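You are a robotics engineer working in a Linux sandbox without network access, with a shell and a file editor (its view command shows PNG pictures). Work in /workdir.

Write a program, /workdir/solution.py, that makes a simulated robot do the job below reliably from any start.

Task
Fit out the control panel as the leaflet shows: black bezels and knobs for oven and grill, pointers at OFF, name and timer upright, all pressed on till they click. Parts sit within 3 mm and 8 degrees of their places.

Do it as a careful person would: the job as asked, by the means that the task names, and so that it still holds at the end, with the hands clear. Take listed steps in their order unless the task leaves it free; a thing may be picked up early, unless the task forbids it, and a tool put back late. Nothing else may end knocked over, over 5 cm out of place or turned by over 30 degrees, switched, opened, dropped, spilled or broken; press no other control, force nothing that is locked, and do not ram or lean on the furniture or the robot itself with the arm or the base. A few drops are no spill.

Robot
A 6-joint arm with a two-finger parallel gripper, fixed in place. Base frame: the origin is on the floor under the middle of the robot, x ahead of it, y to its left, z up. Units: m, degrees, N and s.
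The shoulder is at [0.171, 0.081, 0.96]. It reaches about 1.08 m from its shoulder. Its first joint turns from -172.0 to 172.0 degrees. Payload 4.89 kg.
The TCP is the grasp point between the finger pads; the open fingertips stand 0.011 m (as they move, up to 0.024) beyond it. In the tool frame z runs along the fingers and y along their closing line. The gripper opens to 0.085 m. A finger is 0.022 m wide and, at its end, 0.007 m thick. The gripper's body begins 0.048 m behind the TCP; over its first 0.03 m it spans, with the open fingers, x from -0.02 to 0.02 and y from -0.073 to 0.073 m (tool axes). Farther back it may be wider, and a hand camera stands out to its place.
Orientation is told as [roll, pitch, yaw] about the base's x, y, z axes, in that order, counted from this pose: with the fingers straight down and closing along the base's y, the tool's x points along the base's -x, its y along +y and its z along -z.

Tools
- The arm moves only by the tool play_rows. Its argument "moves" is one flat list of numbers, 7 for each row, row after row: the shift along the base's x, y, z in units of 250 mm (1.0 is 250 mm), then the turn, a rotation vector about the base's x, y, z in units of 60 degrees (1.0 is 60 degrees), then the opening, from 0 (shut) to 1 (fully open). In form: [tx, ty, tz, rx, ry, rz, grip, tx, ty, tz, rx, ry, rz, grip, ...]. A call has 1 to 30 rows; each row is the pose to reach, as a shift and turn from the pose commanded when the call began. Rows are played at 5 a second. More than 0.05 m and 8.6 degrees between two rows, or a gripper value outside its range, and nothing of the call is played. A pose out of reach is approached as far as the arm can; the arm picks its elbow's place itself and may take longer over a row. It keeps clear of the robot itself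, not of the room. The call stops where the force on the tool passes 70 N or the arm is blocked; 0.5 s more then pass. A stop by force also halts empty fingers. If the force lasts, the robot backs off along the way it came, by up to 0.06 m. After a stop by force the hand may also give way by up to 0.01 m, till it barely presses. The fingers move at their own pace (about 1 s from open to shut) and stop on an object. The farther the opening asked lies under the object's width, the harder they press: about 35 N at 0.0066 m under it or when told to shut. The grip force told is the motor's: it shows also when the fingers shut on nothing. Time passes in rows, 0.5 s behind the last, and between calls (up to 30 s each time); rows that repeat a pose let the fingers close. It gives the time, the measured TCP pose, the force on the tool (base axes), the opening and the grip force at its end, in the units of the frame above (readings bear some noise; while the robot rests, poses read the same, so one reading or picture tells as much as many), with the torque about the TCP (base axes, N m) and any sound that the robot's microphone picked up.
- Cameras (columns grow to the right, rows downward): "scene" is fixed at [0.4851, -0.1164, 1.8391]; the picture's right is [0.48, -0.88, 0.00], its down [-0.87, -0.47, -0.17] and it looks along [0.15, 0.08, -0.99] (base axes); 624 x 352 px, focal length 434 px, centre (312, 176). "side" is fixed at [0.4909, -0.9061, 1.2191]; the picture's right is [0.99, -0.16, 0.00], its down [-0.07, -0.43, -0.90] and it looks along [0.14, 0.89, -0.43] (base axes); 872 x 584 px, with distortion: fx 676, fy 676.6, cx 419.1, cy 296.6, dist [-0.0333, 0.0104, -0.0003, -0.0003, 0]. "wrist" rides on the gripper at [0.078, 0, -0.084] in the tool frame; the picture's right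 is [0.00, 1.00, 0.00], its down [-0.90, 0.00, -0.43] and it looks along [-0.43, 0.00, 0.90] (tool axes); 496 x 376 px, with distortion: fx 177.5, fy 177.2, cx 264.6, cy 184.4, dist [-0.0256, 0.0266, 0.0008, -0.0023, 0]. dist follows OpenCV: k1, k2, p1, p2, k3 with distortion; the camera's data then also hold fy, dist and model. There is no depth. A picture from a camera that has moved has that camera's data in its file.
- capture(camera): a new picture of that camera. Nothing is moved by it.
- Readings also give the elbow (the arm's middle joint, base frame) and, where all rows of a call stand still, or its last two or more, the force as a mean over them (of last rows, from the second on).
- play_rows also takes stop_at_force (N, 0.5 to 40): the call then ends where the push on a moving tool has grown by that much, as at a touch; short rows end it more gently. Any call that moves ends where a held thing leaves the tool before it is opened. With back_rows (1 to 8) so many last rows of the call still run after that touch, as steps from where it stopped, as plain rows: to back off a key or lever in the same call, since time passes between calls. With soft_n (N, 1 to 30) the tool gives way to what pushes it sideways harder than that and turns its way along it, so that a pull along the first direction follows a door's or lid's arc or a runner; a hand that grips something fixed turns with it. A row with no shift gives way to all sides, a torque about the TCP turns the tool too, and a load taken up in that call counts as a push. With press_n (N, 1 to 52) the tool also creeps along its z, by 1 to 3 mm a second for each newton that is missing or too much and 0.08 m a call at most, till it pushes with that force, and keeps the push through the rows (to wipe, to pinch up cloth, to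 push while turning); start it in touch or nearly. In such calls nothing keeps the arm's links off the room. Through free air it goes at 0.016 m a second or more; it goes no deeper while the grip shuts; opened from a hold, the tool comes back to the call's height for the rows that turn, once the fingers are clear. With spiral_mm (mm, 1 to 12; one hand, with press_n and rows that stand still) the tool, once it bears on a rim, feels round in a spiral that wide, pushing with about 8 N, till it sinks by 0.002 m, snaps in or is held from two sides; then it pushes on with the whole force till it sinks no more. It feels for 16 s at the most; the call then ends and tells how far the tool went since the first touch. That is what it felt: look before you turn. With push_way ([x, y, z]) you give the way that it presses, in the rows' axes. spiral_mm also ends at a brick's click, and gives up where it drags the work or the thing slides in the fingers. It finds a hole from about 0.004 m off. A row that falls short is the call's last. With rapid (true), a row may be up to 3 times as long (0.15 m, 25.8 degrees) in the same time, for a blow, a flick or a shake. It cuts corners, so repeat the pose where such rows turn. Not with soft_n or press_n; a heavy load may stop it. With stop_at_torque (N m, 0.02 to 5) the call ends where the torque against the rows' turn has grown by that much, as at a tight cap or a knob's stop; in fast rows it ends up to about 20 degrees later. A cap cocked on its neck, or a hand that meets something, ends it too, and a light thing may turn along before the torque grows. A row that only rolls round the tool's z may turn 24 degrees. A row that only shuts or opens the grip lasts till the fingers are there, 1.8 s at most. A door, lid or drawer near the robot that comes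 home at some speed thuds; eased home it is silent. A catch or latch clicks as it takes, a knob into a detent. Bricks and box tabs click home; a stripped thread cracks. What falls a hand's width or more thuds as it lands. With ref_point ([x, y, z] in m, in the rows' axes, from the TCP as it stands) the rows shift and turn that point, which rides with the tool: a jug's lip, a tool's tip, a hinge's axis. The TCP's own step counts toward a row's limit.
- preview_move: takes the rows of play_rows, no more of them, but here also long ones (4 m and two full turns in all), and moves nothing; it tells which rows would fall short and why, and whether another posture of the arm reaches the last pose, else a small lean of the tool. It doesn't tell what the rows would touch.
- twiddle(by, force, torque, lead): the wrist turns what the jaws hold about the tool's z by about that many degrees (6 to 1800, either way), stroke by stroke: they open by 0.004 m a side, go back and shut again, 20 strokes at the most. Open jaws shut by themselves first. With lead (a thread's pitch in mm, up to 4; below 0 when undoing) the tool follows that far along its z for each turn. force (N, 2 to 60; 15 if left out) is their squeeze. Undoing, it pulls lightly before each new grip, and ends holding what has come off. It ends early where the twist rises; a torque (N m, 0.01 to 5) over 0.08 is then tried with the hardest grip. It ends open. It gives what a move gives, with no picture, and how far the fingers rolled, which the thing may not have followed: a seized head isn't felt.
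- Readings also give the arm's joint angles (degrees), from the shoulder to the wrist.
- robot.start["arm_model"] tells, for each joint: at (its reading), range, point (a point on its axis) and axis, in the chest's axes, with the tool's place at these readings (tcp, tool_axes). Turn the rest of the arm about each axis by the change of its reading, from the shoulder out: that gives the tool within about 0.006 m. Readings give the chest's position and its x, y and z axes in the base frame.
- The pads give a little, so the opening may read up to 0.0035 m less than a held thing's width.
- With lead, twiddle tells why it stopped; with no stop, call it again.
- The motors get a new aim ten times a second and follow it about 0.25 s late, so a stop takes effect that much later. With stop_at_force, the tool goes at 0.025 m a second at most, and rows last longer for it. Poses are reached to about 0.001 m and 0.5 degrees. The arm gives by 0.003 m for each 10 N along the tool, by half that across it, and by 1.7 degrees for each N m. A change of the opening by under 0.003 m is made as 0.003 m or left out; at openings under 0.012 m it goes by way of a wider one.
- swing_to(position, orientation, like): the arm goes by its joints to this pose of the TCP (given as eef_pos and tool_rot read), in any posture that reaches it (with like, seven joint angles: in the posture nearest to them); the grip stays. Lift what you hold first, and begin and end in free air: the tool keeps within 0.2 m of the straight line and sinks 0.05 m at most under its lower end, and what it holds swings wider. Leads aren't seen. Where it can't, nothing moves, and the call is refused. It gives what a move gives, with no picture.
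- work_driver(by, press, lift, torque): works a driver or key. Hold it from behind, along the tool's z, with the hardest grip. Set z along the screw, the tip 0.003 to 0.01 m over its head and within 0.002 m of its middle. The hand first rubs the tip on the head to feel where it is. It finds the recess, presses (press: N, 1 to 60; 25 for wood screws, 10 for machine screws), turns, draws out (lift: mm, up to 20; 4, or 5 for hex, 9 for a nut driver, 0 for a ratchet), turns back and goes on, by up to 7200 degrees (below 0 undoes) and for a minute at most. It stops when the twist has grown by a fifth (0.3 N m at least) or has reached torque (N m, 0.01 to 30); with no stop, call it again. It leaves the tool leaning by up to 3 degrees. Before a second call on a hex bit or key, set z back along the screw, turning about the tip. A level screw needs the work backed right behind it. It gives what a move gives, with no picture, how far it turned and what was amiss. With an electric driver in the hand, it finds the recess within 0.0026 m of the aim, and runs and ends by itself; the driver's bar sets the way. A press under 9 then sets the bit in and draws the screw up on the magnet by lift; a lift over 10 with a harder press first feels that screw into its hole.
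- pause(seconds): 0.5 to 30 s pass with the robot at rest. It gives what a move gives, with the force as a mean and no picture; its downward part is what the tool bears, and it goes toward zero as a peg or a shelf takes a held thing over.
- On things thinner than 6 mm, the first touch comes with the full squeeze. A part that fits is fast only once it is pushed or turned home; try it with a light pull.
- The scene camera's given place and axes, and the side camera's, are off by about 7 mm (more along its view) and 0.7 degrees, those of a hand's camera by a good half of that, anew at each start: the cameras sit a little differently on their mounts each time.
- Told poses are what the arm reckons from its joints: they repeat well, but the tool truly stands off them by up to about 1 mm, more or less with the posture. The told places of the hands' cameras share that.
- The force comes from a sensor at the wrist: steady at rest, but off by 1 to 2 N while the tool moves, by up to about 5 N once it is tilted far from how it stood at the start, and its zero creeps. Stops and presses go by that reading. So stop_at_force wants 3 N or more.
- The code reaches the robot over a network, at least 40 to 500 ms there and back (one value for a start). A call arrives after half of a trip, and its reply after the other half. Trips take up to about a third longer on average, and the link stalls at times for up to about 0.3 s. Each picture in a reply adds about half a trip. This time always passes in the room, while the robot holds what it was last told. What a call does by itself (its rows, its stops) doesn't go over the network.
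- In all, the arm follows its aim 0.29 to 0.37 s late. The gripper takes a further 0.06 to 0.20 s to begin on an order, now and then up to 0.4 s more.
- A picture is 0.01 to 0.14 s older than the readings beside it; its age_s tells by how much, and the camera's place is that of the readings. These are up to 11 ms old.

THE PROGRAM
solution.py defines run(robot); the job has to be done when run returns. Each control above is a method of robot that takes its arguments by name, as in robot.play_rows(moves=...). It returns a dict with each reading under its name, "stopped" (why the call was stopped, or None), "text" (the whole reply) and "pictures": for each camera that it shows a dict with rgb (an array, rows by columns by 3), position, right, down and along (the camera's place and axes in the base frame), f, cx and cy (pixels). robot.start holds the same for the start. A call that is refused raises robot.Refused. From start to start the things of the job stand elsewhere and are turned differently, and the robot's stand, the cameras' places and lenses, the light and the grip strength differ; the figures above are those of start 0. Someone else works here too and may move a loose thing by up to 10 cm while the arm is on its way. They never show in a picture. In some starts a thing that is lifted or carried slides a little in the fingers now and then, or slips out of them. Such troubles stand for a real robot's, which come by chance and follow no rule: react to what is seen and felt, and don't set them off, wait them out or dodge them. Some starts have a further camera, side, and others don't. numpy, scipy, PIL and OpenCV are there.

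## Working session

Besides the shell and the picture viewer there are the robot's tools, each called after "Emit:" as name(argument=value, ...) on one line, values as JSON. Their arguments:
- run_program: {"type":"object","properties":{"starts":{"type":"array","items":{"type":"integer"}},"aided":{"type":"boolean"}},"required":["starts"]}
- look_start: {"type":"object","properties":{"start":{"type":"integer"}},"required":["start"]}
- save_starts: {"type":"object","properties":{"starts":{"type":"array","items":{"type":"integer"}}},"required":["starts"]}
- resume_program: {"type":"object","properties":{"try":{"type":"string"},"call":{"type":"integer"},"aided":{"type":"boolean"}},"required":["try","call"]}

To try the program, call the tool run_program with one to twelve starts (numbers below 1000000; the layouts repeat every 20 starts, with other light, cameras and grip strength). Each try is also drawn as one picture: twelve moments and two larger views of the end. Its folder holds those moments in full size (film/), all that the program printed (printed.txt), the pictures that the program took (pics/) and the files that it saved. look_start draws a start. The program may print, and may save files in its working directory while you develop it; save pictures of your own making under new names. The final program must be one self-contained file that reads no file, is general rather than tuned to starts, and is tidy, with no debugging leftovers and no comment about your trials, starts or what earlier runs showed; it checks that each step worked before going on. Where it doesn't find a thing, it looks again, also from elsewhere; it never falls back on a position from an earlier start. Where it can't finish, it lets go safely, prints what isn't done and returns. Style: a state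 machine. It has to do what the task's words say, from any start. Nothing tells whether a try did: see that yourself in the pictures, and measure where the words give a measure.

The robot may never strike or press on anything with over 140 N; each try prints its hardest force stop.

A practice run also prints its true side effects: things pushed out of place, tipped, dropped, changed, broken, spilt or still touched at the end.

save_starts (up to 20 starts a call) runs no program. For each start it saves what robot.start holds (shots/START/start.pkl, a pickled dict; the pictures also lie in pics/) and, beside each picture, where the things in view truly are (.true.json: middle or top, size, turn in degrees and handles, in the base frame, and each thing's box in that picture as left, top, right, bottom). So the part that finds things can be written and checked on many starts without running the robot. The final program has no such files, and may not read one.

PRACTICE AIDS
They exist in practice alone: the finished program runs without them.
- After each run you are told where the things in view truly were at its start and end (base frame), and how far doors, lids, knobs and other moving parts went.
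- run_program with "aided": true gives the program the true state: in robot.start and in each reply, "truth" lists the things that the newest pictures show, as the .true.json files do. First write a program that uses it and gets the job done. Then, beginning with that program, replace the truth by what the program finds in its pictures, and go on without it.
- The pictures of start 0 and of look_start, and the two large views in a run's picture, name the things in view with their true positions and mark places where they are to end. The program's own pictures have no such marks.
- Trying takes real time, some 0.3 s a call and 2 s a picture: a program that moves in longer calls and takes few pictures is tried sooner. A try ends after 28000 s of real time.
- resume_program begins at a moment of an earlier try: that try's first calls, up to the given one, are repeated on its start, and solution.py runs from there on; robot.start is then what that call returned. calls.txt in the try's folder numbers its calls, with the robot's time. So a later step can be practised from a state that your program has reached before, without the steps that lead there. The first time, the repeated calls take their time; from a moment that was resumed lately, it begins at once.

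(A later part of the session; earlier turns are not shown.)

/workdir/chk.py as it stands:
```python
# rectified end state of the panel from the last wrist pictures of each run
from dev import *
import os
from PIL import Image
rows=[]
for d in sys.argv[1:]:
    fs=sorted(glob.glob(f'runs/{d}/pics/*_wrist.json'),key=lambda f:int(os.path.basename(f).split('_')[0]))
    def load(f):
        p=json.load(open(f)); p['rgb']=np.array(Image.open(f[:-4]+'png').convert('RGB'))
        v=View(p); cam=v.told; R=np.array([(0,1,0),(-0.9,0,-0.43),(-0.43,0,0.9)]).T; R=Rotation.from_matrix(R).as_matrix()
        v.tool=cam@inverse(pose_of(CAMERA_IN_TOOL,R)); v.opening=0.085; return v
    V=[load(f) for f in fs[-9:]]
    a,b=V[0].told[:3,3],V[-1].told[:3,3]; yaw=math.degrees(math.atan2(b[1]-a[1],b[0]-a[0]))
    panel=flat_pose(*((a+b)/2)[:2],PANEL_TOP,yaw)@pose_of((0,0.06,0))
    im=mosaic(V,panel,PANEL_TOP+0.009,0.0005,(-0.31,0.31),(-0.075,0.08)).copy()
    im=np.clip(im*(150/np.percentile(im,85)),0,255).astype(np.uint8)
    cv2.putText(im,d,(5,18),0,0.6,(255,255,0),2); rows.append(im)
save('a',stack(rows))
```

Emit:
run_program(starts=[138,139,140,141,142,143])

```text
start 138: the program ran to its end; ended at 1665 s after 671 calls; force stops 0; side effects: none; picture: runs/025_start138/film.png
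truly, at the start (base frame, m): blue control panel middle [0.896, -0.059, 0.77], turned -91.0 degrees; brass bezel middle [0.646, 0.323, 0.756], turned -90.0 degrees; brass bezel middle [0.646, 0.239, 0.756], turned -90.0 degrees; brass bezel middle [0.669, 0.082, 0.756], turned -96.0 degrees; brass bezel middle [0.646, -0.013, 0.756], turned -90.0 degrees; brass bezel middle [0.724, 0.323, 0.756], turned -90.0 degrees; black bezel middle [0.646, 0.155, 0.756], turned -90.0 degrees; black bezel middle [0.731, 0.245, 0.756], turned 50.0 degrees; timer module middle [0.792, -0.264, 0.755], turned -92.0 degrees; brass pointer knob middle [0.647, -0.126, 0.766], turned -70.0 degrees; brass pointer knob middle [0.647, -0.295, 0.766], turned -125.0 degrees; brass pointer knob middle [0.619, -0.385, 0.766], turned 55.0 degrees; brass pointer knob middle [0.76, -0.094, 0.766], turned -45.0 degrees; brass pointer knob middle [0.732, -0.192, 0.766], turned 135.0 degrees; black pointer knob middle [0.647, -0.21, 0.766], turned -55.0 degrees; black pointer knob middle [0.598, -0.462, 0.763], turned -43.0 degrees
truly, at the end (base frame, m): blue control panel middle [0.896, -0.059, 0.77], turned -91.0 degrees; brass bezel middle [0.873, -0.079, 0.782], turned -122.0 degrees; brass bezel middle [0.875, -0.009, 0.782], turned -147.0 degrees; brass bezel middle [0.876, 0.061, 0.782], turned -140.0 degrees; brass bezel middle [0.878, 0.202, 0.782], turned -36.0 degrees; brass bezel middle [0.877, 0.131, 0.782], turned -55.0 degrees; black bezel middle [0.87, -0.319, 0.782], turned -116.0 degrees; black bezel middle [0.871, -0.249, 0.782], turned -7.0 degrees; timer module middle [0.92, -0.164, 0.777], turned -90.0 degrees; brass pointer knob middle [0.877, 0.061, 0.801], turned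 -90.0 degrees; brass pointer knob middle [0.876, -0.009, 0.801], turned -92.0 degrees; brass pointer knob middle [0.878, 0.131, 0.801], turned -91.0 degrees; brass pointer knob middle [0.879, 0.201, 0.801], turned -90.0 degrees; brass pointer knob middle [0.875, -0.079, 0.801], turned -91.0 degrees; black pointer knob middle [0.871, -0.319, 0.801], turned -91.0 degrees; black pointer knob middle [0.872, -0.249, 0.801], turned -91.0 degrees

start 139: the program ran to its end; ended at 996 s after 535 calls; force stops 0; side effects: none; picture: runs/025_start139/film.png
truly, at the start (base frame, m): blue control panel middle [0.783, -0.094, 0.77], turned -90.0 degrees; brass bezel middle [0.504, 0.289, 0.756], turned 109.0 degrees; brass bezel middle [0.546, 0.189, 0.756], turned -90.0 degrees; brass bezel middle [0.546, 0.021, 0.756], turned -90.0 degrees; brass bezel middle [0.546, -0.063, 0.756], turned -90.0 degrees; brass bezel middle [0.624, 0.273, 0.756], turned -90.0 degrees; black bezel middle [0.511, 0.106, 0.756], turned 114.0 degrees; black bezel middle [0.624, 0.189, 0.756], turned -90.0 degrees; timer module middle [0.665, -0.333, 0.763], turned -45.0 degrees; brass pointer knob middle [0.562, -0.145, 0.766], turned -2.0 degrees; brass pointer knob middle [0.556, -0.339, 0.766], turned -122.0 degrees; brass pointer knob middle [0.534, -0.429, 0.766], turned -178.0 degrees; brass pointer knob middle [0.634, -0.171, 0.766], turned 118.0 degrees; brass pointer knob middle [0.653, -0.24, 0.766], turned 44.0 degrees; black pointer knob middle [0.551, -0.253, 0.766], turned -52.0 degrees; black pointer knob middle [0.588, -0.497, 0.766], turned -171.0 degrees
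truly, at the end (base frame, m): blue control panel middle [0.784, -0.094, 0.77], turned -90.0 degrees; brass bezel middle [0.761, 0.167, 0.782], turned 156.0 degrees; brass bezel middle [0.761, 0.027, 0.782], turned -135.0 degrees; brass bezel middle [0.761, -0.043, 0.782], turned -117.0 degrees; brass bezel middle [0.761, -0.114, 0.782], turned -88.0 degrees; brass bezel middle [0.761, 0.097, 0.782], turned -154.0 degrees; black bezel middle [0.762, -0.283, 0.782], turned 64.0 degrees; black bezel middle [0.762, -0.353, 0.782], turned -132.0 degrees; timer module middle [0.809, -0.198, 0.777], turned -90.0 degrees; brass pointer knob middle [0.762, 0.166, 0.801], turned -90.0 degrees; brass pointer knob middle [0.763, -0.114, 0.801], turned -90.0 degrees; brass pointer knob middle [0.763, -0.044, 0.801], turned -90.0 degrees; brass pointer knob middle [0.762, 0.096, 0.801], turned -89.0 degrees; brass pointer knob middle [0.762, 0.026, 0.801], turned -90.0 degrees; black pointer knob middle [0.764, -0.354, 0.801], turned -90.0 degrees; black pointer knob middle [0.764, -0.284, 0.801], turned -90.0 degrees

start 140: the program ran to its end; ended at 1132 s after 537 calls; force stops 0; side effects: none; picture: runs/025_start140/film.png
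truly, at the start (base frame, m): blue control panel middle [0.789, -0.048, 0.77], turned -89.0 degrees; brass bezel middle [0.537, 0.37, 0.754], turned 6.0 degrees; brass bezel middle [0.525, 0.244, 0.756], turned 147.0 degrees; brass bezel middle [0.585, 0.067, 0.756], turned 33.0 degrees; brass bezel middle [0.546, -0.013, 0.756], turned -90.0 degrees; brass bezel middle [0.669, 0.356, 0.753], turned 22.0 degrees; black bezel middle [0.51, 0.157, 0.756], turned 122.0 degrees; black bezel middle [0.624, 0.239, 0.756], turned -90.0 degrees; timer module middle [0.694, -0.289, 0.755], turned 86.0 degrees; brass pointer knob middle [0.567, -0.105, 0.766], turned 36.0 degrees; brass pointer knob middle [0.547, -0.295, 0.766], turned -125.0 degrees; brass pointer knob middle [0.547, -0.378, 0.766], turned -30.0 degrees; brass pointer knob middle [0.641, -0.135, 0.766], turned 36.0 degrees; brass pointer knob middle [0.649, -0.197, 0.766], turned -91.0 degrees; black pointer knob middle [0.547, -0.21, 0.766], turned -55.0 degrees; black pointer knob middle [0.534, -0.438, 0.766], turned -176.0 degrees
truly, at the end (base frame, m): blue control panel middle [0.789, -0.049, 0.77], turned -89.0 degrees; brass bezel middle [0.762, 0.141, 0.782], turned -38.0 degrees; brass bezel middle [0.764, 0.071, 0.782], turned 97.0 degrees; brass bezel middle [0.765, 0.001, 0.782], turned -2.0 degrees; brass bezel middle [0.767, -0.069, 0.782], turned -79.0 degrees; brass bezel middle [0.761, 0.211, 0.782], turned 125.0 degrees; black bezel middle [0.771, -0.239, 0.782], turned 76.0 degrees; black bezel middle [0.773, -0.309, 0.782], turned -124.0 degrees; timer module middle [0.817, -0.153, 0.777], turned -89.0 degrees; brass pointer knob middle [0.765, 0.071, 0.801], turned -89.0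 degrees; brass pointer knob middle [0.762, 0.211, 0.801], turned -89.0 degrees; brass pointer knob middle [0.769, -0.069, 0.801], turned -89.0 degrees; brass pointer knob middle [0.764, 0.141, 0.801], turned -88.0 degrees; brass pointer knob middle [0.767, 0.001, 0.801], turned -89.0 degrees; black pointer knob middle [0.775, -0.309, 0.801], turned -89.0 degrees; black pointer knob middle [0.773, -0.239, 0.801], turned -88.0 degrees

start 141: the program ran to its end; ended at 1077 s after 506 calls; force stops 0; side effects: none; picture: runs/025_start141/film.png
truly, at the start (base frame, m): blue control panel middle [0.839, -0.071, 0.77], turned -88.0 degrees; brass bezel middle [0.596, 0.323, 0.756], turned -90.0 degrees; brass bezel middle [0.596, 0.239, 0.756], turned -90.0 degrees; brass bezel middle [0.596, 0.071, 0.756], turned -90.0 degrees; brass bezel middle [0.611, -0.031, 0.756], turned 70.0 degrees; brass bezel middle [0.674, 0.323, 0.756], turned -90.0 degrees; black bezel middle [0.62, 0.148, 0.756], turned 86.0 degrees; black bezel middle [0.674, 0.239, 0.756], turned -90.0 degrees; timer module middle [0.626, -0.283, 0.763], turned 111.0 degrees; brass pointer knob middle [0.597, -0.127, 0.766], turned -70.0 degrees; brass pointer knob middle [0.548, -0.303, 0.763], turned -84.0 degrees; brass pointer knob middle [0.594, -0.371, 0.766], turned -111.0 degrees; brass pointer knob middle [0.675, -0.127, 0.766], turned -100.0 degrees; brass pointer knob middle [0.699, -0.207, 0.766], turned 69.0 degrees; black pointer knob middle [0.608, -0.207, 0.766], turned -122.0 degrees; black pointer knob middle [0.589, -0.495, 0.766], turned 141.0 degrees
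truly, at the end (base frame, m): blue control panel middle [0.839, -0.071, 0.77], turned -88.0 degrees; brass bezel middle [0.817, -0.092, 0.782], turned -122.0 degrees; brass bezel middle [0.813, 0.048, 0.782], turned -148.0 degrees; brass bezel middle [0.815, -0.022, 0.782], turned -128.0 degrees; brass bezel middle [0.811, 0.118, 0.782], turned 42.0 degrees; brass bezel middle [0.808, 0.188, 0.782], turned -58.0 degrees; black bezel middle [0.823, -0.261, 0.782], turned 41.0 degrees; black bezel middle [0.825, -0.331, 0.782], turned -134.0 degrees; timer module middle [0.868, -0.176, 0.777], turned -88.0 degrees; brass pointer knob middle [0.819, -0.092, 0.801], turned -89.0 degrees; brass pointer knob middle [0.81, 0.188, 0.801], turned -88.0 degrees; brass pointer knob middle [0.812, 0.118, 0.801], turned -88.0 degrees; brass pointer knob middle [0.817, -0.022, 0.801], turned -88.0 degrees; brass pointer knob middle [0.814, 0.048, 0.801], turned -89.0 degrees; black pointer knob middle [0.827, -0.332, 0.801], turned -88.0 degrees; black pointer knob middle [0.824, -0.262, 0.801], turned -88.0 degrees

start 142: the program ran to its end; ended at 1044 s after 506 calls; force stops 0; side effects: none; picture: runs/025_start142/film.png
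truly, at the start (base frame, m): blue control panel middle [0.892, 0.049, 0.77], turned -92.0 degrees; brass bezel middle [0.601, 0.411, 0.755], turned 93.0 degrees; brass bezel middle [0.646, 0.339, 0.756], turned -90.0 degrees; brass bezel middle [0.671, 0.171, 0.756], turned 99.0 degrees; brass bezel middle [0.646, 0.087, 0.756], turned -90.0 degrees; brass bezel middle [0.728, 0.453, 0.756], turned -154.0 degrees; black bezel middle [0.659, 0.254, 0.756], turned -157.0 degrees; black bezel middle [0.724, 0.339, 0.756], turned -90.0 degrees; timer module middle [0.588, -0.397, 0.757], turned 121.0 degrees; brass pointer knob middle [0.665, -0.023, 0.766], turned 103.0 degrees; brass pointer knob middle [0.659, -0.178, 0.766], turned -168.0 degrees; brass pointer knob middle [0.622, -0.312, 0.766], turned 60.0 degrees; brass pointer knob middle [0.725, -0.027, 0.766], turned -100.0 degrees; brass pointer knob middle [0.724, -0.1, 0.766], turned -160.0 degrees; black pointer knob middle [0.647, -0.11, 0.766], turned -55.0 degrees; black pointer knob middle [0.688, -0.414, 0.762], turned 149.0 degrees
truly, at the end (base frame, m): blue control panel middle [0.892, 0.049, 0.77], turned -92.0 degrees; brass bezel middle [0.88, 0.31, 0.782], turned 106.0 degrees; brass bezel middle [0.872, 0.1, 0.782], turned -151.0 degrees; brass bezel middle [0.874, 0.171, 0.782], turned 135.0 degrees; brass bezel middle [0.869, 0.031, 0.782], turned -93.0 degrees; brass bezel middle [0.877, 0.24, 0.782], turned -129.0 degrees; black bezel middle [0.863, -0.139, 0.782], turned 140.0 degrees; black bezel middle [0.861, -0.209, 0.782], turned -119.0 degrees; timer module middle [0.913, -0.057, 0.777], turned -93.0 degrees; brass pointer knob middle [0.881, 0.31, 0.801], turned -92.0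 degrees; brass pointer knob middle [0.873, 0.1, 0.801], turned -92.0 degrees; brass pointer knob middle [0.878, 0.24, 0.801], turned -93.0 degrees; brass pointer knob middle [0.876, 0.17, 0.801], turned -92.0 degrees; brass pointer knob middle [0.871, 0.03, 0.801], turned -92.0 degrees; black pointer knob middle [0.862, -0.21, 0.801], turned -93.0 degrees; black pointer knob middle [0.865, -0.14, 0.801], turned -93.0 degrees

start 143: the program ran to its end; ended at 1051 s after 526 calls; force stops 0; side effects: none; picture: runs/025_start143/film.png
truly, at the start (base frame, m): blue control panel middle [0.838, -0.074, 0.77], turned -89.0 degrees; brass bezel middle [0.617, 0.359, 0.756], turned 179.0 degrees; brass bezel middle [0.604, 0.246, 0.756], turned -92.0 degrees; brass bezel middle [0.597, 0.078, 0.756], turned -92.0 degrees; brass bezel middle [0.602, -0.023, 0.756], turned -69.0 degrees; brass bezel middle [0.695, 0.316, 0.756], turned -75.0 degrees; black bezel middle [0.6, 0.162, 0.756], turned -92.0 degrees; black bezel middle [0.682, 0.243, 0.756], turned -92.0 degrees; timer module middle [0.674, -0.283, 0.763], turned -90.0 degrees; brass pointer knob middle [0.62, -0.133, 0.766], turned -176.0 degrees; brass pointer knob middle [0.569, -0.304, 0.766], turned 61.0 degrees; brass pointer knob middle [0.597, -0.378, 0.766], turned -30.0 degrees; brass pointer knob middle [0.683, -0.095, 0.766], turned 31.0 degrees; brass pointer knob middle [0.674, -0.2, 0.766], turned -160.0 degrees; black pointer knob middle [0.597, -0.21, 0.766], turned -55.0 degrees; black pointer knob middle [0.638, -0.514, 0.762], turned -33.0 degrees
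truly, at the end (base frame, m): blue control panel middle [0.838, -0.074, 0.77], turned -89.0 degrees; brass bezel middle [0.813, 0.116, 0.782], turned 120.0 degrees; brass bezel middle [0.816, -0.094, 0.782], turned -118.0 degrees; brass bezel middle [0.815, -0.024, 0.782], turned -133.0 degrees; brass bezel middle [0.814, 0.046, 0.782], turned -103.0 degrees; brass bezel middle [0.811, 0.186, 0.782], turned -45.0 degrees; black bezel middle [0.818, -0.263, 0.782], turned -134.0 degrees; black bezel middle [0.82, -0.334, 0.782], turned -143.0 degrees; timer module middle [0.864, -0.178, 0.777], turned -90.0 degrees; brass pointer knob middle [0.815, 0.046, 0.801], turned -89.0 degrees; brass pointer knob middle [0.814, 0.116, 0.801], turned -89.0 degrees; brass pointer knob middle [0.816, -0.024, 0.801], turned -89.0 degrees; brass pointer knob middle [0.813, 0.186, 0.801], turned -89.0 degrees; brass pointer knob middle [0.817, -0.094, 0.801], turned -89.0 degrees; black pointer knob middle [0.821, -0.334, 0.801], turned -89.0 degrees; black pointer knob middle [0.82, -0.264, 0.801], turned -89.0 degrees
```

```bash
cd /workdir; export OMP_NUM_THREADS=1 OPENBLAS_NUM_THREADS=1; cat runs/025_start1??/printed.txt; python3 chk.py 025_start138 025_start139 025_start140; cp v/a.png v/a1.png; python3 chk.py 025_start141 025_start142 025_start143; cp v/a.png v/a2.png
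cat > pat.py <<'EOF'
# per run: the pattern of pictures and moves; six pictures in a row are a search for a part that went missing
import sys,re
for d in sys.argv[1:]:
    s=''.join('C' if l.split()[-1]=='capture' else 'm' for l in open(f'runs/{d}/calls.txt'))
    groups=[g.count('C') for g in re.findall(r'(?:mC)+',s)]
    print(d,' '.join(map(str,groups)))
EOF
python3 pat.py $(ls runs | grep ^025)
```

```text
025_start138 34 3 3 12 3 9 3 3 3 3 9 9 3 3 12 3 3 3 3 3 3 3 12 3 3 3 3 3 3 9
025_start139 34 3 11 3 3 3 12 3 3 3 3 3 3 3 12 3 3 12 2 3 3 9
025_start140 34 3 3 3 3 3 3 3 12 3 3 3 3 3 3 3 12 3 3 3 3 3 3 9
025_start141 34 3 3 3 3 3 12 3 3 3 3 3 3 3 12 3 3 3 3 3 3 9
025_start142 34 3 3 3 3 3 12 3 3 3 3 3 3 3 12 3 3 3 3 3 3 9
025_start143 34 3 3 3 3 12 12 3 3 3 3 3 3 3 12 3 3 3 3 2 3 9
```

View /workdir/v/a1.png

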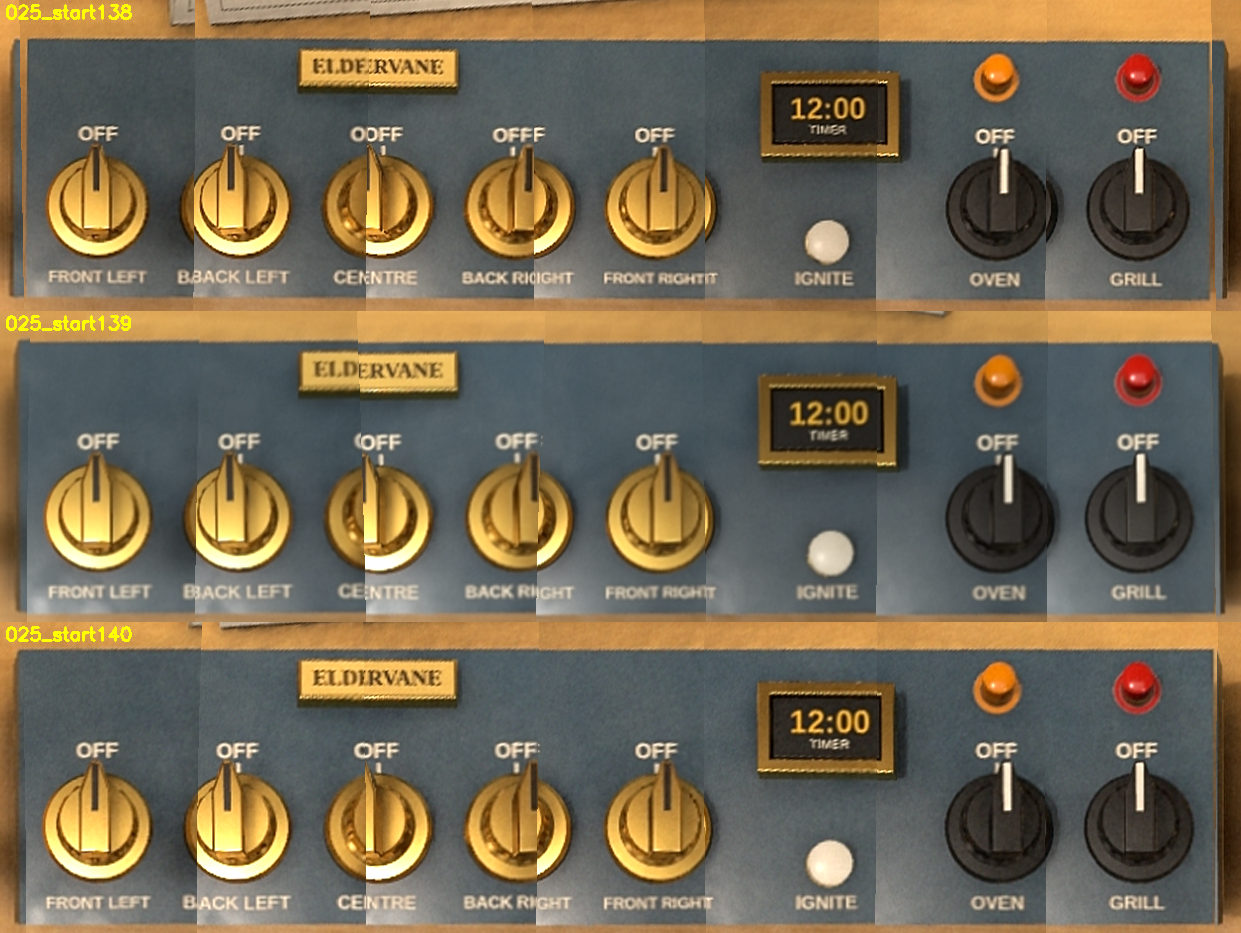

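View /workdir/v/a2.png

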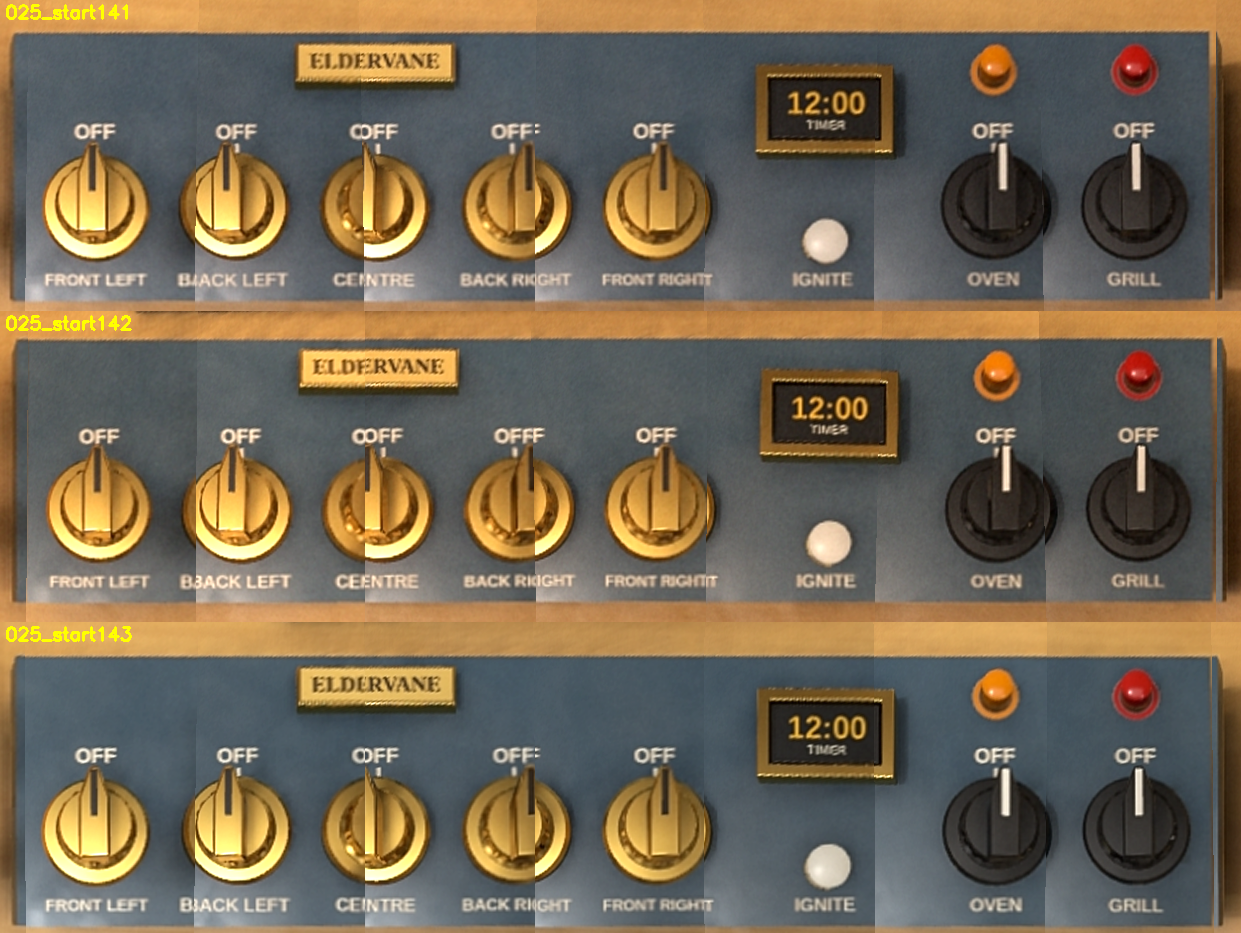

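```bash
cd /workdir
cmp solution.py final_v2.py && echo same
```

```text
same
```

Emit:
run_program(starts=[144,145,146,147,148,149])

```text
start 144: the program ran to its end; ended at 984 s after 509 calls; force stops 0; side effects: none; picture: runs/026_start144/film.png
truly, at the start (base frame, m): blue control panel middle [0.824, -0.034, 0.77], turned -89.0 degrees; brass bezel middle [0.573, 0.367, 0.755], turned -81.0 degrees; brass bezel middle [0.566, 0.235, 0.756], turned -99.0 degrees; brass bezel middle [0.596, 0.071, 0.756], turned -90.0 degrees; brass bezel middle [0.612, -0.038, 0.756], turned -28.0 degrees; brass bezel middle [0.708, 0.358, 0.754], turned -34.0 degrees; black bezel middle [0.596, 0.155, 0.756], turned -90.0 degrees; black bezel middle [0.674, 0.239, 0.756], turned -90.0 degrees; timer module middle [0.674, -0.283, 0.763], turned -90.0 degrees; brass pointer knob middle [0.597, -0.126, 0.766], turned -70.0 degrees; brass pointer knob middle [0.597, -0.295, 0.766], turned -125.0 degrees; brass pointer knob middle [0.597, -0.378, 0.766], turned -30.0 degrees; brass pointer knob middle [0.675, -0.127, 0.766], turned -100.0 degrees; brass pointer knob middle [0.674, -0.2, 0.766], turned -160.0 degrees; black pointer knob middle [0.597, -0.21, 0.766], turned -55.0 degrees; black pointer knob middle [0.597, -0.463, 0.766], turned -110.0 degrees
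truly, at the end (base frame, m): blue control panel middle [0.824, -0.034, 0.77], turned -89.0 degrees; brass bezel middle [0.798, 0.155, 0.782], turned -124.0 degrees; brass bezel middle [0.799, 0.085, 0.782], turned -152.0 degrees; brass bezel middle [0.803, -0.055, 0.782], turned -97.0 degrees; brass bezel middle [0.801, 0.015, 0.782], turned -48.0 degrees; brass bezel middle [0.797, 0.225, 0.782], turned -29.0 degrees; black bezel middle [0.809, -0.295, 0.782], turned -115.0 degrees; black bezel middle [0.807, -0.225, 0.782], turned -145.0 degrees; timer module middle [0.852, -0.139, 0.777], turned -89.0 degrees; brass pointer knob middle [0.797, 0.225, 0.801], turned -88.0 degrees; brass pointer knob middle [0.801, 0.085, 0.801], turned -89.0 degrees; brass pointer knob middle [0.799, 0.155, 0.801], turned -89.0 degrees; brass pointer knob middle [0.802, 0.015, 0.801], turned -89.0 degrees; brass pointer knob middle [0.804, -0.055, 0.801], turned -89.0 degrees; black pointer knob middle [0.81, -0.295, 0.801], turned -89.0 degrees; black pointer knob middle [0.808, -0.225, 0.801], turned -89.0 degrees

start 145: the program ran to its end; ended at 1324 s after 549 calls; force stops 0; side effects: none; picture: runs/026_start145/film.png
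truly, at the start (base frame, m): blue control panel middle [0.94, -0.172, 0.77], turned -92.0 degrees; brass bezel middle [0.655, 0.219, 0.756], turned 23.0 degrees; brass bezel middle [0.656, 0.124, 0.756], turned 70.0 degrees; brass bezel middle [0.691, -0.034, 0.756], turned -89.0 degrees; brass bezel middle [0.693, -0.117, 0.756], turned -89.0 degrees; brass bezel middle [0.75, 0.237, 0.756], turned 43.0 degrees; black bezel middle [0.689, 0.05, 0.756], turned -89.0 degrees; black bezel middle [0.765, 0.136, 0.756], turned -89.0 degrees; timer module middle [0.774, -0.383, 0.763], turned -90.0 degrees; brass pointer knob middle [0.692, -0.212, 0.766], turned 92.0 degrees; brass pointer knob middle [0.697, -0.395, 0.766], turned -125.0 degrees; brass pointer knob middle [0.685, -0.529, 0.766], turned 139.0 degrees; brass pointer knob middle [0.775, -0.227, 0.766], turned -100.0 degrees; brass pointer knob middle [0.775, -0.3, 0.766], turned -160.0 degrees; black pointer knob middle [0.697, -0.31, 0.766], turned -55.0 degrees; black pointer knob middle [0.684, -0.614, 0.762], turned 2.0 degrees
truly, at the end (base frame, m): blue control panel middle [0.94, -0.172, 0.77], turned -92.0 degrees; brass bezel middle [0.921, -0.052, 0.782], turned -26.0 degrees; brass bezel middle [0.927, 0.088, 0.782], turned 27.0 degrees; brass bezel middle [0.917, -0.191, 0.782], turned -93.0 degrees; brass bezel middle [0.919, -0.122, 0.782], turned -121.0 degrees; brass bezel middle [0.924, 0.019, 0.782], turned -19.0 degrees; black bezel middle [0.911, -0.361, 0.782], turned -52.0 degrees; black bezel middle [0.909, -0.431, 0.782], turned -126.0 degrees; timer module middle [0.961, -0.278, 0.777], turned -92.0 degrees; brass pointer knob middle [0.928, 0.088, 0.801], turned -92.0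 degrees; brass pointer knob middle [0.918, -0.192, 0.801], turned -92.0 degrees; brass pointer knob middle [0.926, 0.018, 0.801], turned -92.0 degrees; brass pointer knob middle [0.923, -0.052, 0.801], turned -92.0 degrees; brass pointer knob middle [0.921, -0.122, 0.801], turned -92.0 degrees; black pointer knob middle [0.909, -0.432, 0.801], turned -92.0 degrees; black pointer knob middle [0.912, -0.362, 0.801], turned -92.0 degrees

start 146: the program ran to its end; ended at 1184 s after 588 calls; force stops 0; side effects: none; picture: runs/026_start146/film.png
truly, at the start (base frame, m): blue control panel middle [0.832, -0.197, 0.77], turned -91.0 degrees; brass bezel middle [0.559, 0.24, 0.756], turned -155.0 degrees; brass bezel middle [0.581, 0.128, 0.756], turned -179.0 degrees; brass bezel middle [0.596, -0.029, 0.756], turned -90.0 degrees; brass bezel middle [0.596, -0.113, 0.756], turned -90.0 degrees; brass bezel middle [0.699, 0.257, 0.756], turned -143.0 degrees; black bezel middle [0.596, 0.055, 0.756], turned -90.0 degrees; black bezel middle [0.674, 0.139, 0.756], turned -90.0 degrees; timer module middle [0.674, -0.383, 0.763], turned -90.0 degrees; brass pointer knob middle [0.597, -0.226, 0.766], turned -70.0 degrees; brass pointer knob middle [0.578, -0.38, 0.766], turned 103.0 degrees; brass pointer knob middle [0.597, -0.478, 0.766], turned -30.0 degrees; brass pointer knob middle [0.675, -0.227, 0.766], turned -100.0 degrees; brass pointer knob middle [0.675, -0.3, 0.766], turned -160.0 degrees; black pointer knob middle [0.597, -0.31, 0.766], turned -55.0 degrees; black pointer knob middle [0.575, -0.557, 0.766], turned -119.0 degrees
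truly, at the end (base frame, m): blue control panel middle [0.832, -0.197, 0.77], turned -91.0 degrees; brass bezel middle [0.814, -0.006, 0.782], turned 140.0 degrees; brass bezel middle [0.813, -0.076, 0.782], turned 146.0 degrees; brass bezel middle [0.811, -0.146, 0.782], turned -113.0 degrees; brass bezel middle [0.809, -0.216, 0.782], turned -94.0 degrees; brass bezel middle [0.816, 0.064, 0.782], turned 154.0 degrees; black bezel middle [0.805, -0.386, 0.782], turned -119.0 degrees; black bezel middle [0.803, -0.456, 0.782], turned -138.0 degrees; timer module middle [0.854, -0.302, 0.777], turned -92.0 degrees; brass pointer knob middle [0.816, -0.006, 0.801], turned -91.0 degrees; brass pointer knob middle [0.818, 0.064, 0.801], turned -91.0 degrees; brass pointer knob middle [0.814, -0.076, 0.801], turned -91.0 degrees; brass pointer knob middle [0.812, -0.146, 0.801], turned -91.0 degrees; brass pointer knob middle [0.811, -0.216, 0.801], turned -92.0 degrees; black pointer knob middle [0.804, -0.456, 0.801], turned -92.0 degrees; black pointer knob middle [0.806, -0.386, 0.801], turned -92.0 degrees

start 147: the program ran to its end; ended at 1106 s after 509 calls; force stops 0; side effects: none; picture: runs/026_start147/film.png
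truly, at the start (base frame, m): blue control panel middle [0.841, -0.015, 0.77], turned -92.0 degrees; brass bezel middle [0.574, 0.41, 0.756], turned 130.0 degrees; brass bezel middle [0.603, 0.328, 0.756], turned 99.0 degrees; brass bezel middle [0.596, 0.121, 0.756], turned -90.0 degrees; brass bezel middle [0.596, 0.037, 0.756], turned -90.0 degrees; brass bezel middle [0.7, 0.414, 0.756], turned 79.0 degrees; black bezel middle [0.596, 0.205, 0.756], turned -90.0 degrees; black bezel middle [0.703, 0.33, 0.756], turned 103.0 degrees; timer module middle [0.697, -0.232, 0.763], turned 93.0 degrees; brass pointer knob middle [0.597, -0.076, 0.766], turned -70.0 degrees; brass pointer knob middle [0.597, -0.245, 0.766], turned -125.0 degrees; brass pointer knob middle [0.597, -0.328, 0.766], turned -30.0 degrees; brass pointer knob middle [0.675, -0.077, 0.766], turned -100.0 degrees; brass pointer knob middle [0.674, -0.15, 0.766], turned -160.0 degrees; black pointer knob middle [0.597, -0.16, 0.766], turned -55.0 degrees; black pointer knob middle [0.597, -0.413, 0.766], turned -110.0 degrees
truly, at the end (base frame, m): blue control panel middle [0.842, -0.015, 0.77], turned -92.0 degrees; brass bezel middle [0.825, 0.176, 0.782], turned 150.0 degrees; brass bezel middle [0.819, -0.035, 0.782], turned 61.0 degrees; brass bezel middle [0.823, 0.106, 0.782], turned -128.0 degrees; brass bezel middle [0.821, 0.036, 0.782], turned -131.0 degrees; brass bezel middle [0.827, 0.245, 0.782], turned 89.0 degrees; black bezel middle [0.812, -0.274, 0.782], turned -130.0 degrees; black bezel middle [0.814, -0.204, 0.782], turned 38.0 degrees; timer module middle [0.864, -0.121, 0.777], turned -92.0 degrees; brass pointer knob middle [0.822, 0.035, 0.801], turned -92.0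 degrees; brass pointer knob middle [0.824, 0.105, 0.801], turned -91.0 degrees; brass pointer knob middle [0.828, 0.245, 0.801], turned -92.0 degrees; brass pointer knob middle [0.826, 0.175, 0.801], turned -92.0 degrees; brass pointer knob middle [0.82, -0.035, 0.801], turned -91.0 degrees; black pointer knob middle [0.813, -0.275, 0.801], turned -92.0 degrees; black pointer knob middle [0.815, -0.205, 0.801], turned -92.0 degrees

start 148: the program ran to its end; ended at 993 s after 526 calls; force stops 0; side effects: none; picture: runs/026_start148/film.png
truly, at the start (base frame, m): blue control panel middle [0.979, -0.014, 0.77], turned -90.0 degrees; brass bezel middle [0.722, 0.384, 0.756], turned 159.0 degrees; brass bezel middle [0.746, 0.289, 0.756], turned -90.0 degrees; brass bezel middle [0.746, 0.121, 0.756], turned -90.0 degrees; brass bezel middle [0.746, 0.037, 0.756], turned -90.0 degrees; brass bezel middle [0.846, 0.402, 0.756], turned -138.0 degrees; black bezel middle [0.701, 0.207, 0.754], turned 76.0 degrees; black bezel middle [0.824, 0.289, 0.756], turned -90.0 degrees; timer module middle [0.849, -0.252, 0.763], turned 137.0 degrees; brass pointer knob middle [0.752, -0.06, 0.766], turned -171.0 degrees; brass pointer knob middle [0.743, -0.233, 0.766], turned 138.0 degrees; brass pointer knob middle [0.743, -0.33, 0.766], turned -32.0 degrees; brass pointer knob middle [0.831, -0.082, 0.766], turned -102.0 degrees; brass pointer knob middle [0.827, -0.155, 0.766], turned -162.0 degrees; black pointer knob middle [0.75, -0.163, 0.766], turned -57.0 degrees; black pointer knob middle [0.727, -0.437, 0.766], turned 50.0 degrees
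truly, at the end (base frame, m): blue control panel middle [0.978, -0.013, 0.77], turned -90.0 degrees; brass bezel middle [0.958, 0.177, 0.782], turned 166.0 degrees; brass bezel middle [0.956, -0.033, 0.782], turned -119.0 degrees; brass bezel middle [0.957, 0.107, 0.782], turned -126.0 degrees; brass bezel middle [0.956, 0.037, 0.782], turned -129.0 degrees; brass bezel middle [0.958, 0.247, 0.782], turned -133.0 degrees; black bezel middle [0.955, -0.203, 0.782], turned -75.0 degrees; black bezel middle [0.955, -0.273, 0.782], turned -136.0 degrees; timer module middle [1.003, -0.119, 0.777], turned -90.0 degrees; brass pointer knob middle [0.959, 0.247, 0.801], turned -90.0 degrees; brass pointer knob middle [0.958, 0.107, 0.801], turned -90.0 degrees; brass pointer knob middle [0.959, 0.177, 0.801], turned -90.0 degrees; brass pointer knob middle [0.958, 0.037, 0.801], turned -90.0 degrees; brass pointer knob middle [0.958, -0.033, 0.801], turned -90.0 degrees; black pointer knob middle [0.956, -0.273, 0.801], turned -90.0 degrees; black pointer knob middle [0.957, -0.203, 0.801], turned -90.0 degrees

start 149: the program ran to its end; ended at 1189 s after 548 calls; force stops 0; side effects: none; picture: runs/026_start149/film.png
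truly, at the start (base frame, m): blue control panel middle [0.814, -0.103, 0.77], turned -90.0 degrees; brass bezel middle [0.554, 0.293, 0.756], turned 125.0 degrees; brass bezel middle [0.593, 0.197, 0.756], turned -89.0 degrees; brass bezel middle [0.596, 0.029, 0.756], turned -89.0 degrees; brass bezel middle [0.63, -0.053, 0.756], turned -47.0 degrees; brass bezel middle [0.704, 0.295, 0.756], turned 130.0 degrees; black bezel middle [0.594, 0.113, 0.756], turned -89.0 degrees; black bezel middle [0.691, 0.193, 0.756], turned -93.0 degrees; timer module middle [0.674, -0.333, 0.763], turned -90.0 degrees; brass pointer knob middle [0.597, -0.176, 0.766], turned -70.0 degrees; brass pointer knob middle [0.599, -0.355, 0.766], turned -63.0 degrees; brass pointer knob middle [0.575, -0.423, 0.766], turned 102.0 degrees; brass pointer knob middle [0.675, -0.177, 0.766], turned -100.0 degrees; brass pointer knob middle [0.699, -0.255, 0.766], turned 93.0 degrees; black pointer knob middle [0.597, -0.26, 0.766], turned -55.0 degrees; black pointer knob middle [0.597, -0.513, 0.766], turned -110.0 degrees
truly, at the end (base frame, m): blue control panel middle [0.814, -0.103, 0.77], turned -90.0 degrees; brass bezel middle [0.792, -0.053, 0.782], turned 58.0 degrees; brass bezel middle [0.792, -0.123, 0.782], turned -112.0 degrees; brass bezel middle [0.794, 0.017, 0.782], turned -124.0 degrees; brass bezel middle [0.794, 0.087, 0.782], turned -80.0 degrees; brass bezel middle [0.794, 0.157, 0.782], turned 167.0 degrees; black bezel middle [0.791, -0.292, 0.782], turned -126.0 degrees; black bezel middle [0.79, -0.362, 0.782], turned -129.0 degrees; timer module middle [0.839, -0.208, 0.777], turned -91.0 degrees; brass pointer knob middle [0.794, -0.053, 0.801],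 turned -91.0 degrees; brass pointer knob middle [0.795, 0.017, 0.801], turned -91.0 degrees; brass pointer knob middle [0.796, 0.157, 0.801], turned -91.0 degrees; brass pointer knob middle [0.793, -0.123, 0.801], turned -90.0 degrees; brass pointer knob middle [0.795, 0.087, 0.801], turned -91.0 degrees; black pointer knob middle [0.791, -0.363, 0.801], turned -90.0 degrees; black pointer knob middle [0.792, -0.293, 0.801], turned -91.0 degrees
```

```bash
cd /workdir; export OMP_NUM_THREADS=1 OPENBLAS_NUM_THREADS=1; cat runs/026_start1??/printed.txt; python3 chk.py 026_start144 026_start145 026_start146; cp v/a.png v/a1.png; python3 chk.py 026_start147 026_start148 026_start149; cp v/a.png v/a2.png; python3 pat.py $(ls runs | grep ^026); cmp solution.py final_v2.py && cmp solution.py runs/026_start149/solution.py && echo "solution.py is the tried file"; grep -n -i "dev_\|debug\|TODO\|open(\|pickle\|truth" solution.py
```

```text
026_start144 34 3 3 3 3 3 12 3 3 3 3 3 3 3 12 3 3 3 3 3 3 9
026_start145 34 3 3 3 3 3 2 3 12 3 3 3 3 3 3 3 12 3 3 3 3 3 3 3 9
026_start146 34 3 3 3 12 3 3 12 3 3 3 3 9 3 3 3 9 12 3 3 3 3 3 3 9
026_start147 34 3 3 3 3 3 12 3 3 3 3 3 3 3 12 3 3 3 3 3 3 9
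026_start148 34 3 3 3 3 3 3 12 3 3 3 3 3 3 3 12 3 3 3 3 3 3 9
026_start149 34 3 3 3 3 3 3 3 12 3 3 3 3 3 3 3 3 12 3 3 3 3 3 3 9
solution.py is the tried file
```

View /workdir/v/a1.png

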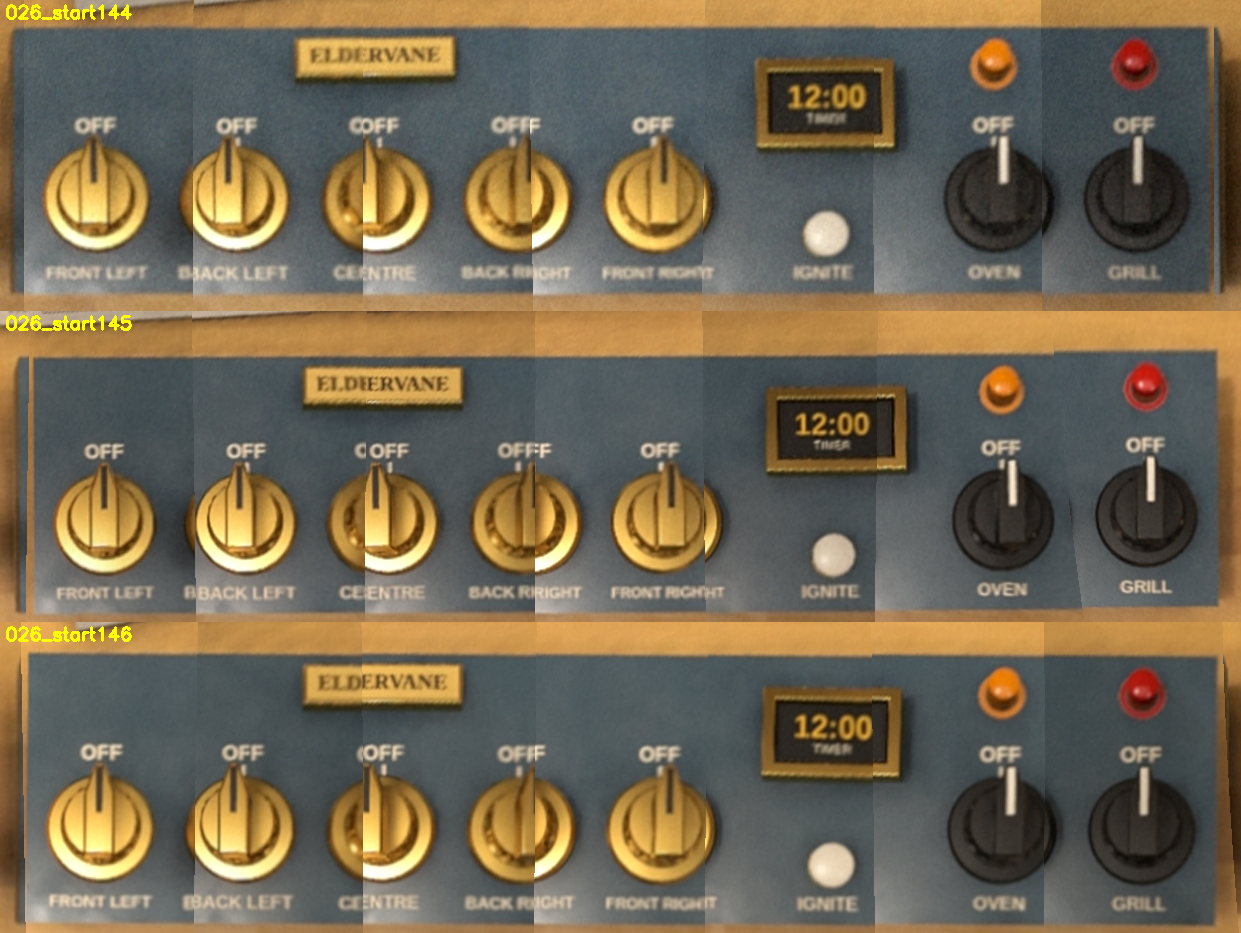

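View /workdir/v/a2.png

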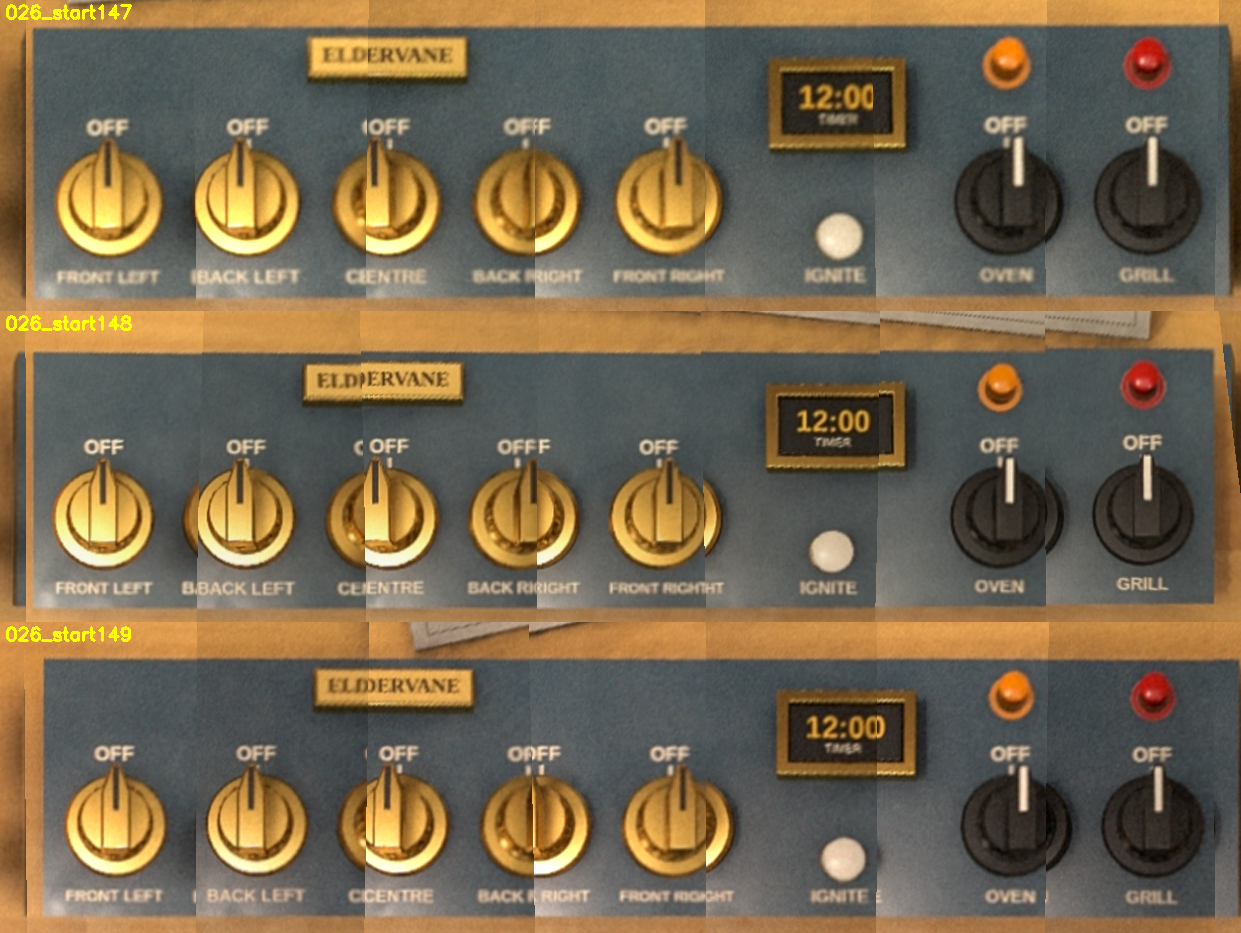

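```bash
cd /workdir; cat > meas.py <<'EOF'
import numpy as np
# true end places in mm: panel x y turn | 5 brass + 2 black bezels x y | timer x y turn | 5 brass + 2 black knobs x y turn
D='''138 896 -59 -91|873 -79 875 -9 876 61 878 202 877 131 870 -319 871 -249|920 -164 -90|877 61 -90 876 -9 -92 878 131 -91 879 201 -90 875 -79 -91 871 -319 -91 872 -249 -91
139 784 -94 -90|761 167 761 27 761 -43 761 -114 761 97 762 -283 762 -353|809 -198 -90|762 166 -90 763 -114 -90 763 -44 -90 762 96 -89 762 26 -90 764 -354 -90 764 -284 -90
140 789 -49 -89|762 141 764 71 765 1 767 -69 761 211 771 -239 773 -309|817 -153 -89|765 71 -89 762 211 -89 769 -69 -89 764 141 -88 767 1 -89 775 -309 -89 773 -239 -88
141 839 -71 -88|817 -92 813 48 815 -22 811 118 808 188 823 -261 825 -331|868 -176 -88|819 -92 -89 810 188 -88 812 118 -88 817 -22 -88 814 48 -89 827 -332 -88 824 -262 -88
142 892 49 -92|880 310 872 100 874 171 869 31 877 240 863 -139 861 -209|913 -57 -93|881 310 -92 873 100 -92 878 240 -93 876 170 -92 871 30 -92 862 -210 -93 865 -140 -93
143 838 -74 -89|813 116 816 -94 815 -24 814 46 811 186 818 -263 820 -334|864 -178 -90|815 46 -89 814 116 -89 816 -24 -89 813 186 -89 817 -94 -89 821 -334 -89 820 -264 -89
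144 824 -34 -89|798 155 799 85 803 -55 801 15 797 225 809 -295 807 -225|852 -139 -89|797 225 -88 801 85 -89 799 155 -89 802 15 -89 804 -55 -89 810 -295 -89 808 -225 -89
145 940 -172 -92|921 -52 927 88 917 -191 919 -122 924 19 911 -361 909 -431|961 -278 -92|928 88 -92 918 -192 -92 926 18 -92 923 -52 -92 921 -122 -92 909 -432 -92 912 -362 -92
146 832 -197 -91|814 -6 813 -76 811 -146 809 -216 816 64 805 -386 803 -456|854 -302 -92|816 -6 -91 818 64 -91 814 -76 -91 812 -146 -91 811 -216 -92 804 -456 -92 806 -386 -92
147 842 -15 -92|825 176 819 -35 823 106 821 36 827 245 812 -274 814 -204|864 -121 -92|822 35 -92 824 105 -91 828 245 -92 826 175 -92 820 -35 -91 813 -275 -92 815 -205 -92
148 978 -13 -90|958 177 956 -33 957 107 956 37 958 247 955 -203 955 -273|1003 -119 -90|959 247 -90 958 107 -90 959 177 -90 958 37 -90 958 -33 -90 956 -273 -90 957 -203 -90
149 814 -103 -90|792 -53 792 -123 794 17 794 87 794 157 791 -292 790 -362|839 -208 -91|794 -53 -91 795 17 -91 796 157 -91 793 -123 -90 795 87 -91 791 -363 -90 792 -293 -91'''
U=np.array([-260,-190,-120,-50,20,190,260.])
for l in D.split('\n'):
    p,b,t,k=[np.array(x.split(),float) for x in l.split('|')]; b=b.reshape(-1,2); k=k.reshape(-1,3)
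    best=None
    for yaw in p[3]+np.linspace(-.5,.5,21):   # the told turn is rounded to whole degrees
        a=np.radians(yaw); R=np.array([[np.cos(a),-np.sin(a)],[np.sin(a),np.cos(a)]]); loc=lambda q:(q-p[1:3])@R
        def off(q,v):
            q=loc(q); q=np.vstack([q[:5][np.argsort(q[:5,0])],q[5:][np.argsort(q[5:,0])]]); return np.hypot(q[:,0]-U,q[:,1]-v)
        e=(off(b,-21.8),off(k[:,:2],-21.8+1.1),np.hypot(*(loc(t[:2])-(105,25.6))))
        if best is None or (e[0]**2).sum()+(e[1]**2).sum()<best[0]: best=((e[0]**2).sum()+(e[1]**2).sum(),e)
    e=best[1]; print(int(p[0]),f'bezels {e[0].max():.1f} knobs {e[1].max():.1f} timer {e[2]:.1f} mm; turn {max(abs(k[:,2]-p[3]).max(),abs(t[2]-p[3])):.0f} deg')
EOF
python3 meas.py; cmp solution.py final_v2.py && echo final in place
```

```text
138 bezels 1.0 knobs 0.5 timer 0.4 mm; turn 1 deg
139 bezels 1.5 knobs 0.9 timer 1.3 mm; turn 1 deg
140 bezels 1.2 knobs 0.7 timer 0.4 mm; turn 1 deg
141 bezels 0.9 knobs 0.6 timer 0.9 mm; turn 1 deg
142 bezels 1.4 knobs 0.7 timer 0.7 mm; turn 1 deg
143 bezels 1.8 knobs 0.7 timer 1.4 mm; turn 1 deg
144 bezels 1.2 knobs 0.8 timer 0.7 mm; turn 1 deg
145 bezels 1.6 knobs 1.5 timer 0.9 mm; turn 0 deg
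146 bezels 1.1 knobs 0.8 timer 1.1 mm; turn 1 deg
147 bezels 1.0 knobs 1.2 timer 0.7 mm; turn 1 deg
148 bezels 0.7 knobs 0.9 timer 0.8 mm; turn 0 deg
149 bezels 0.9 knobs 0.7 timer 0.4 mm; turn 1 deg
final in place
```

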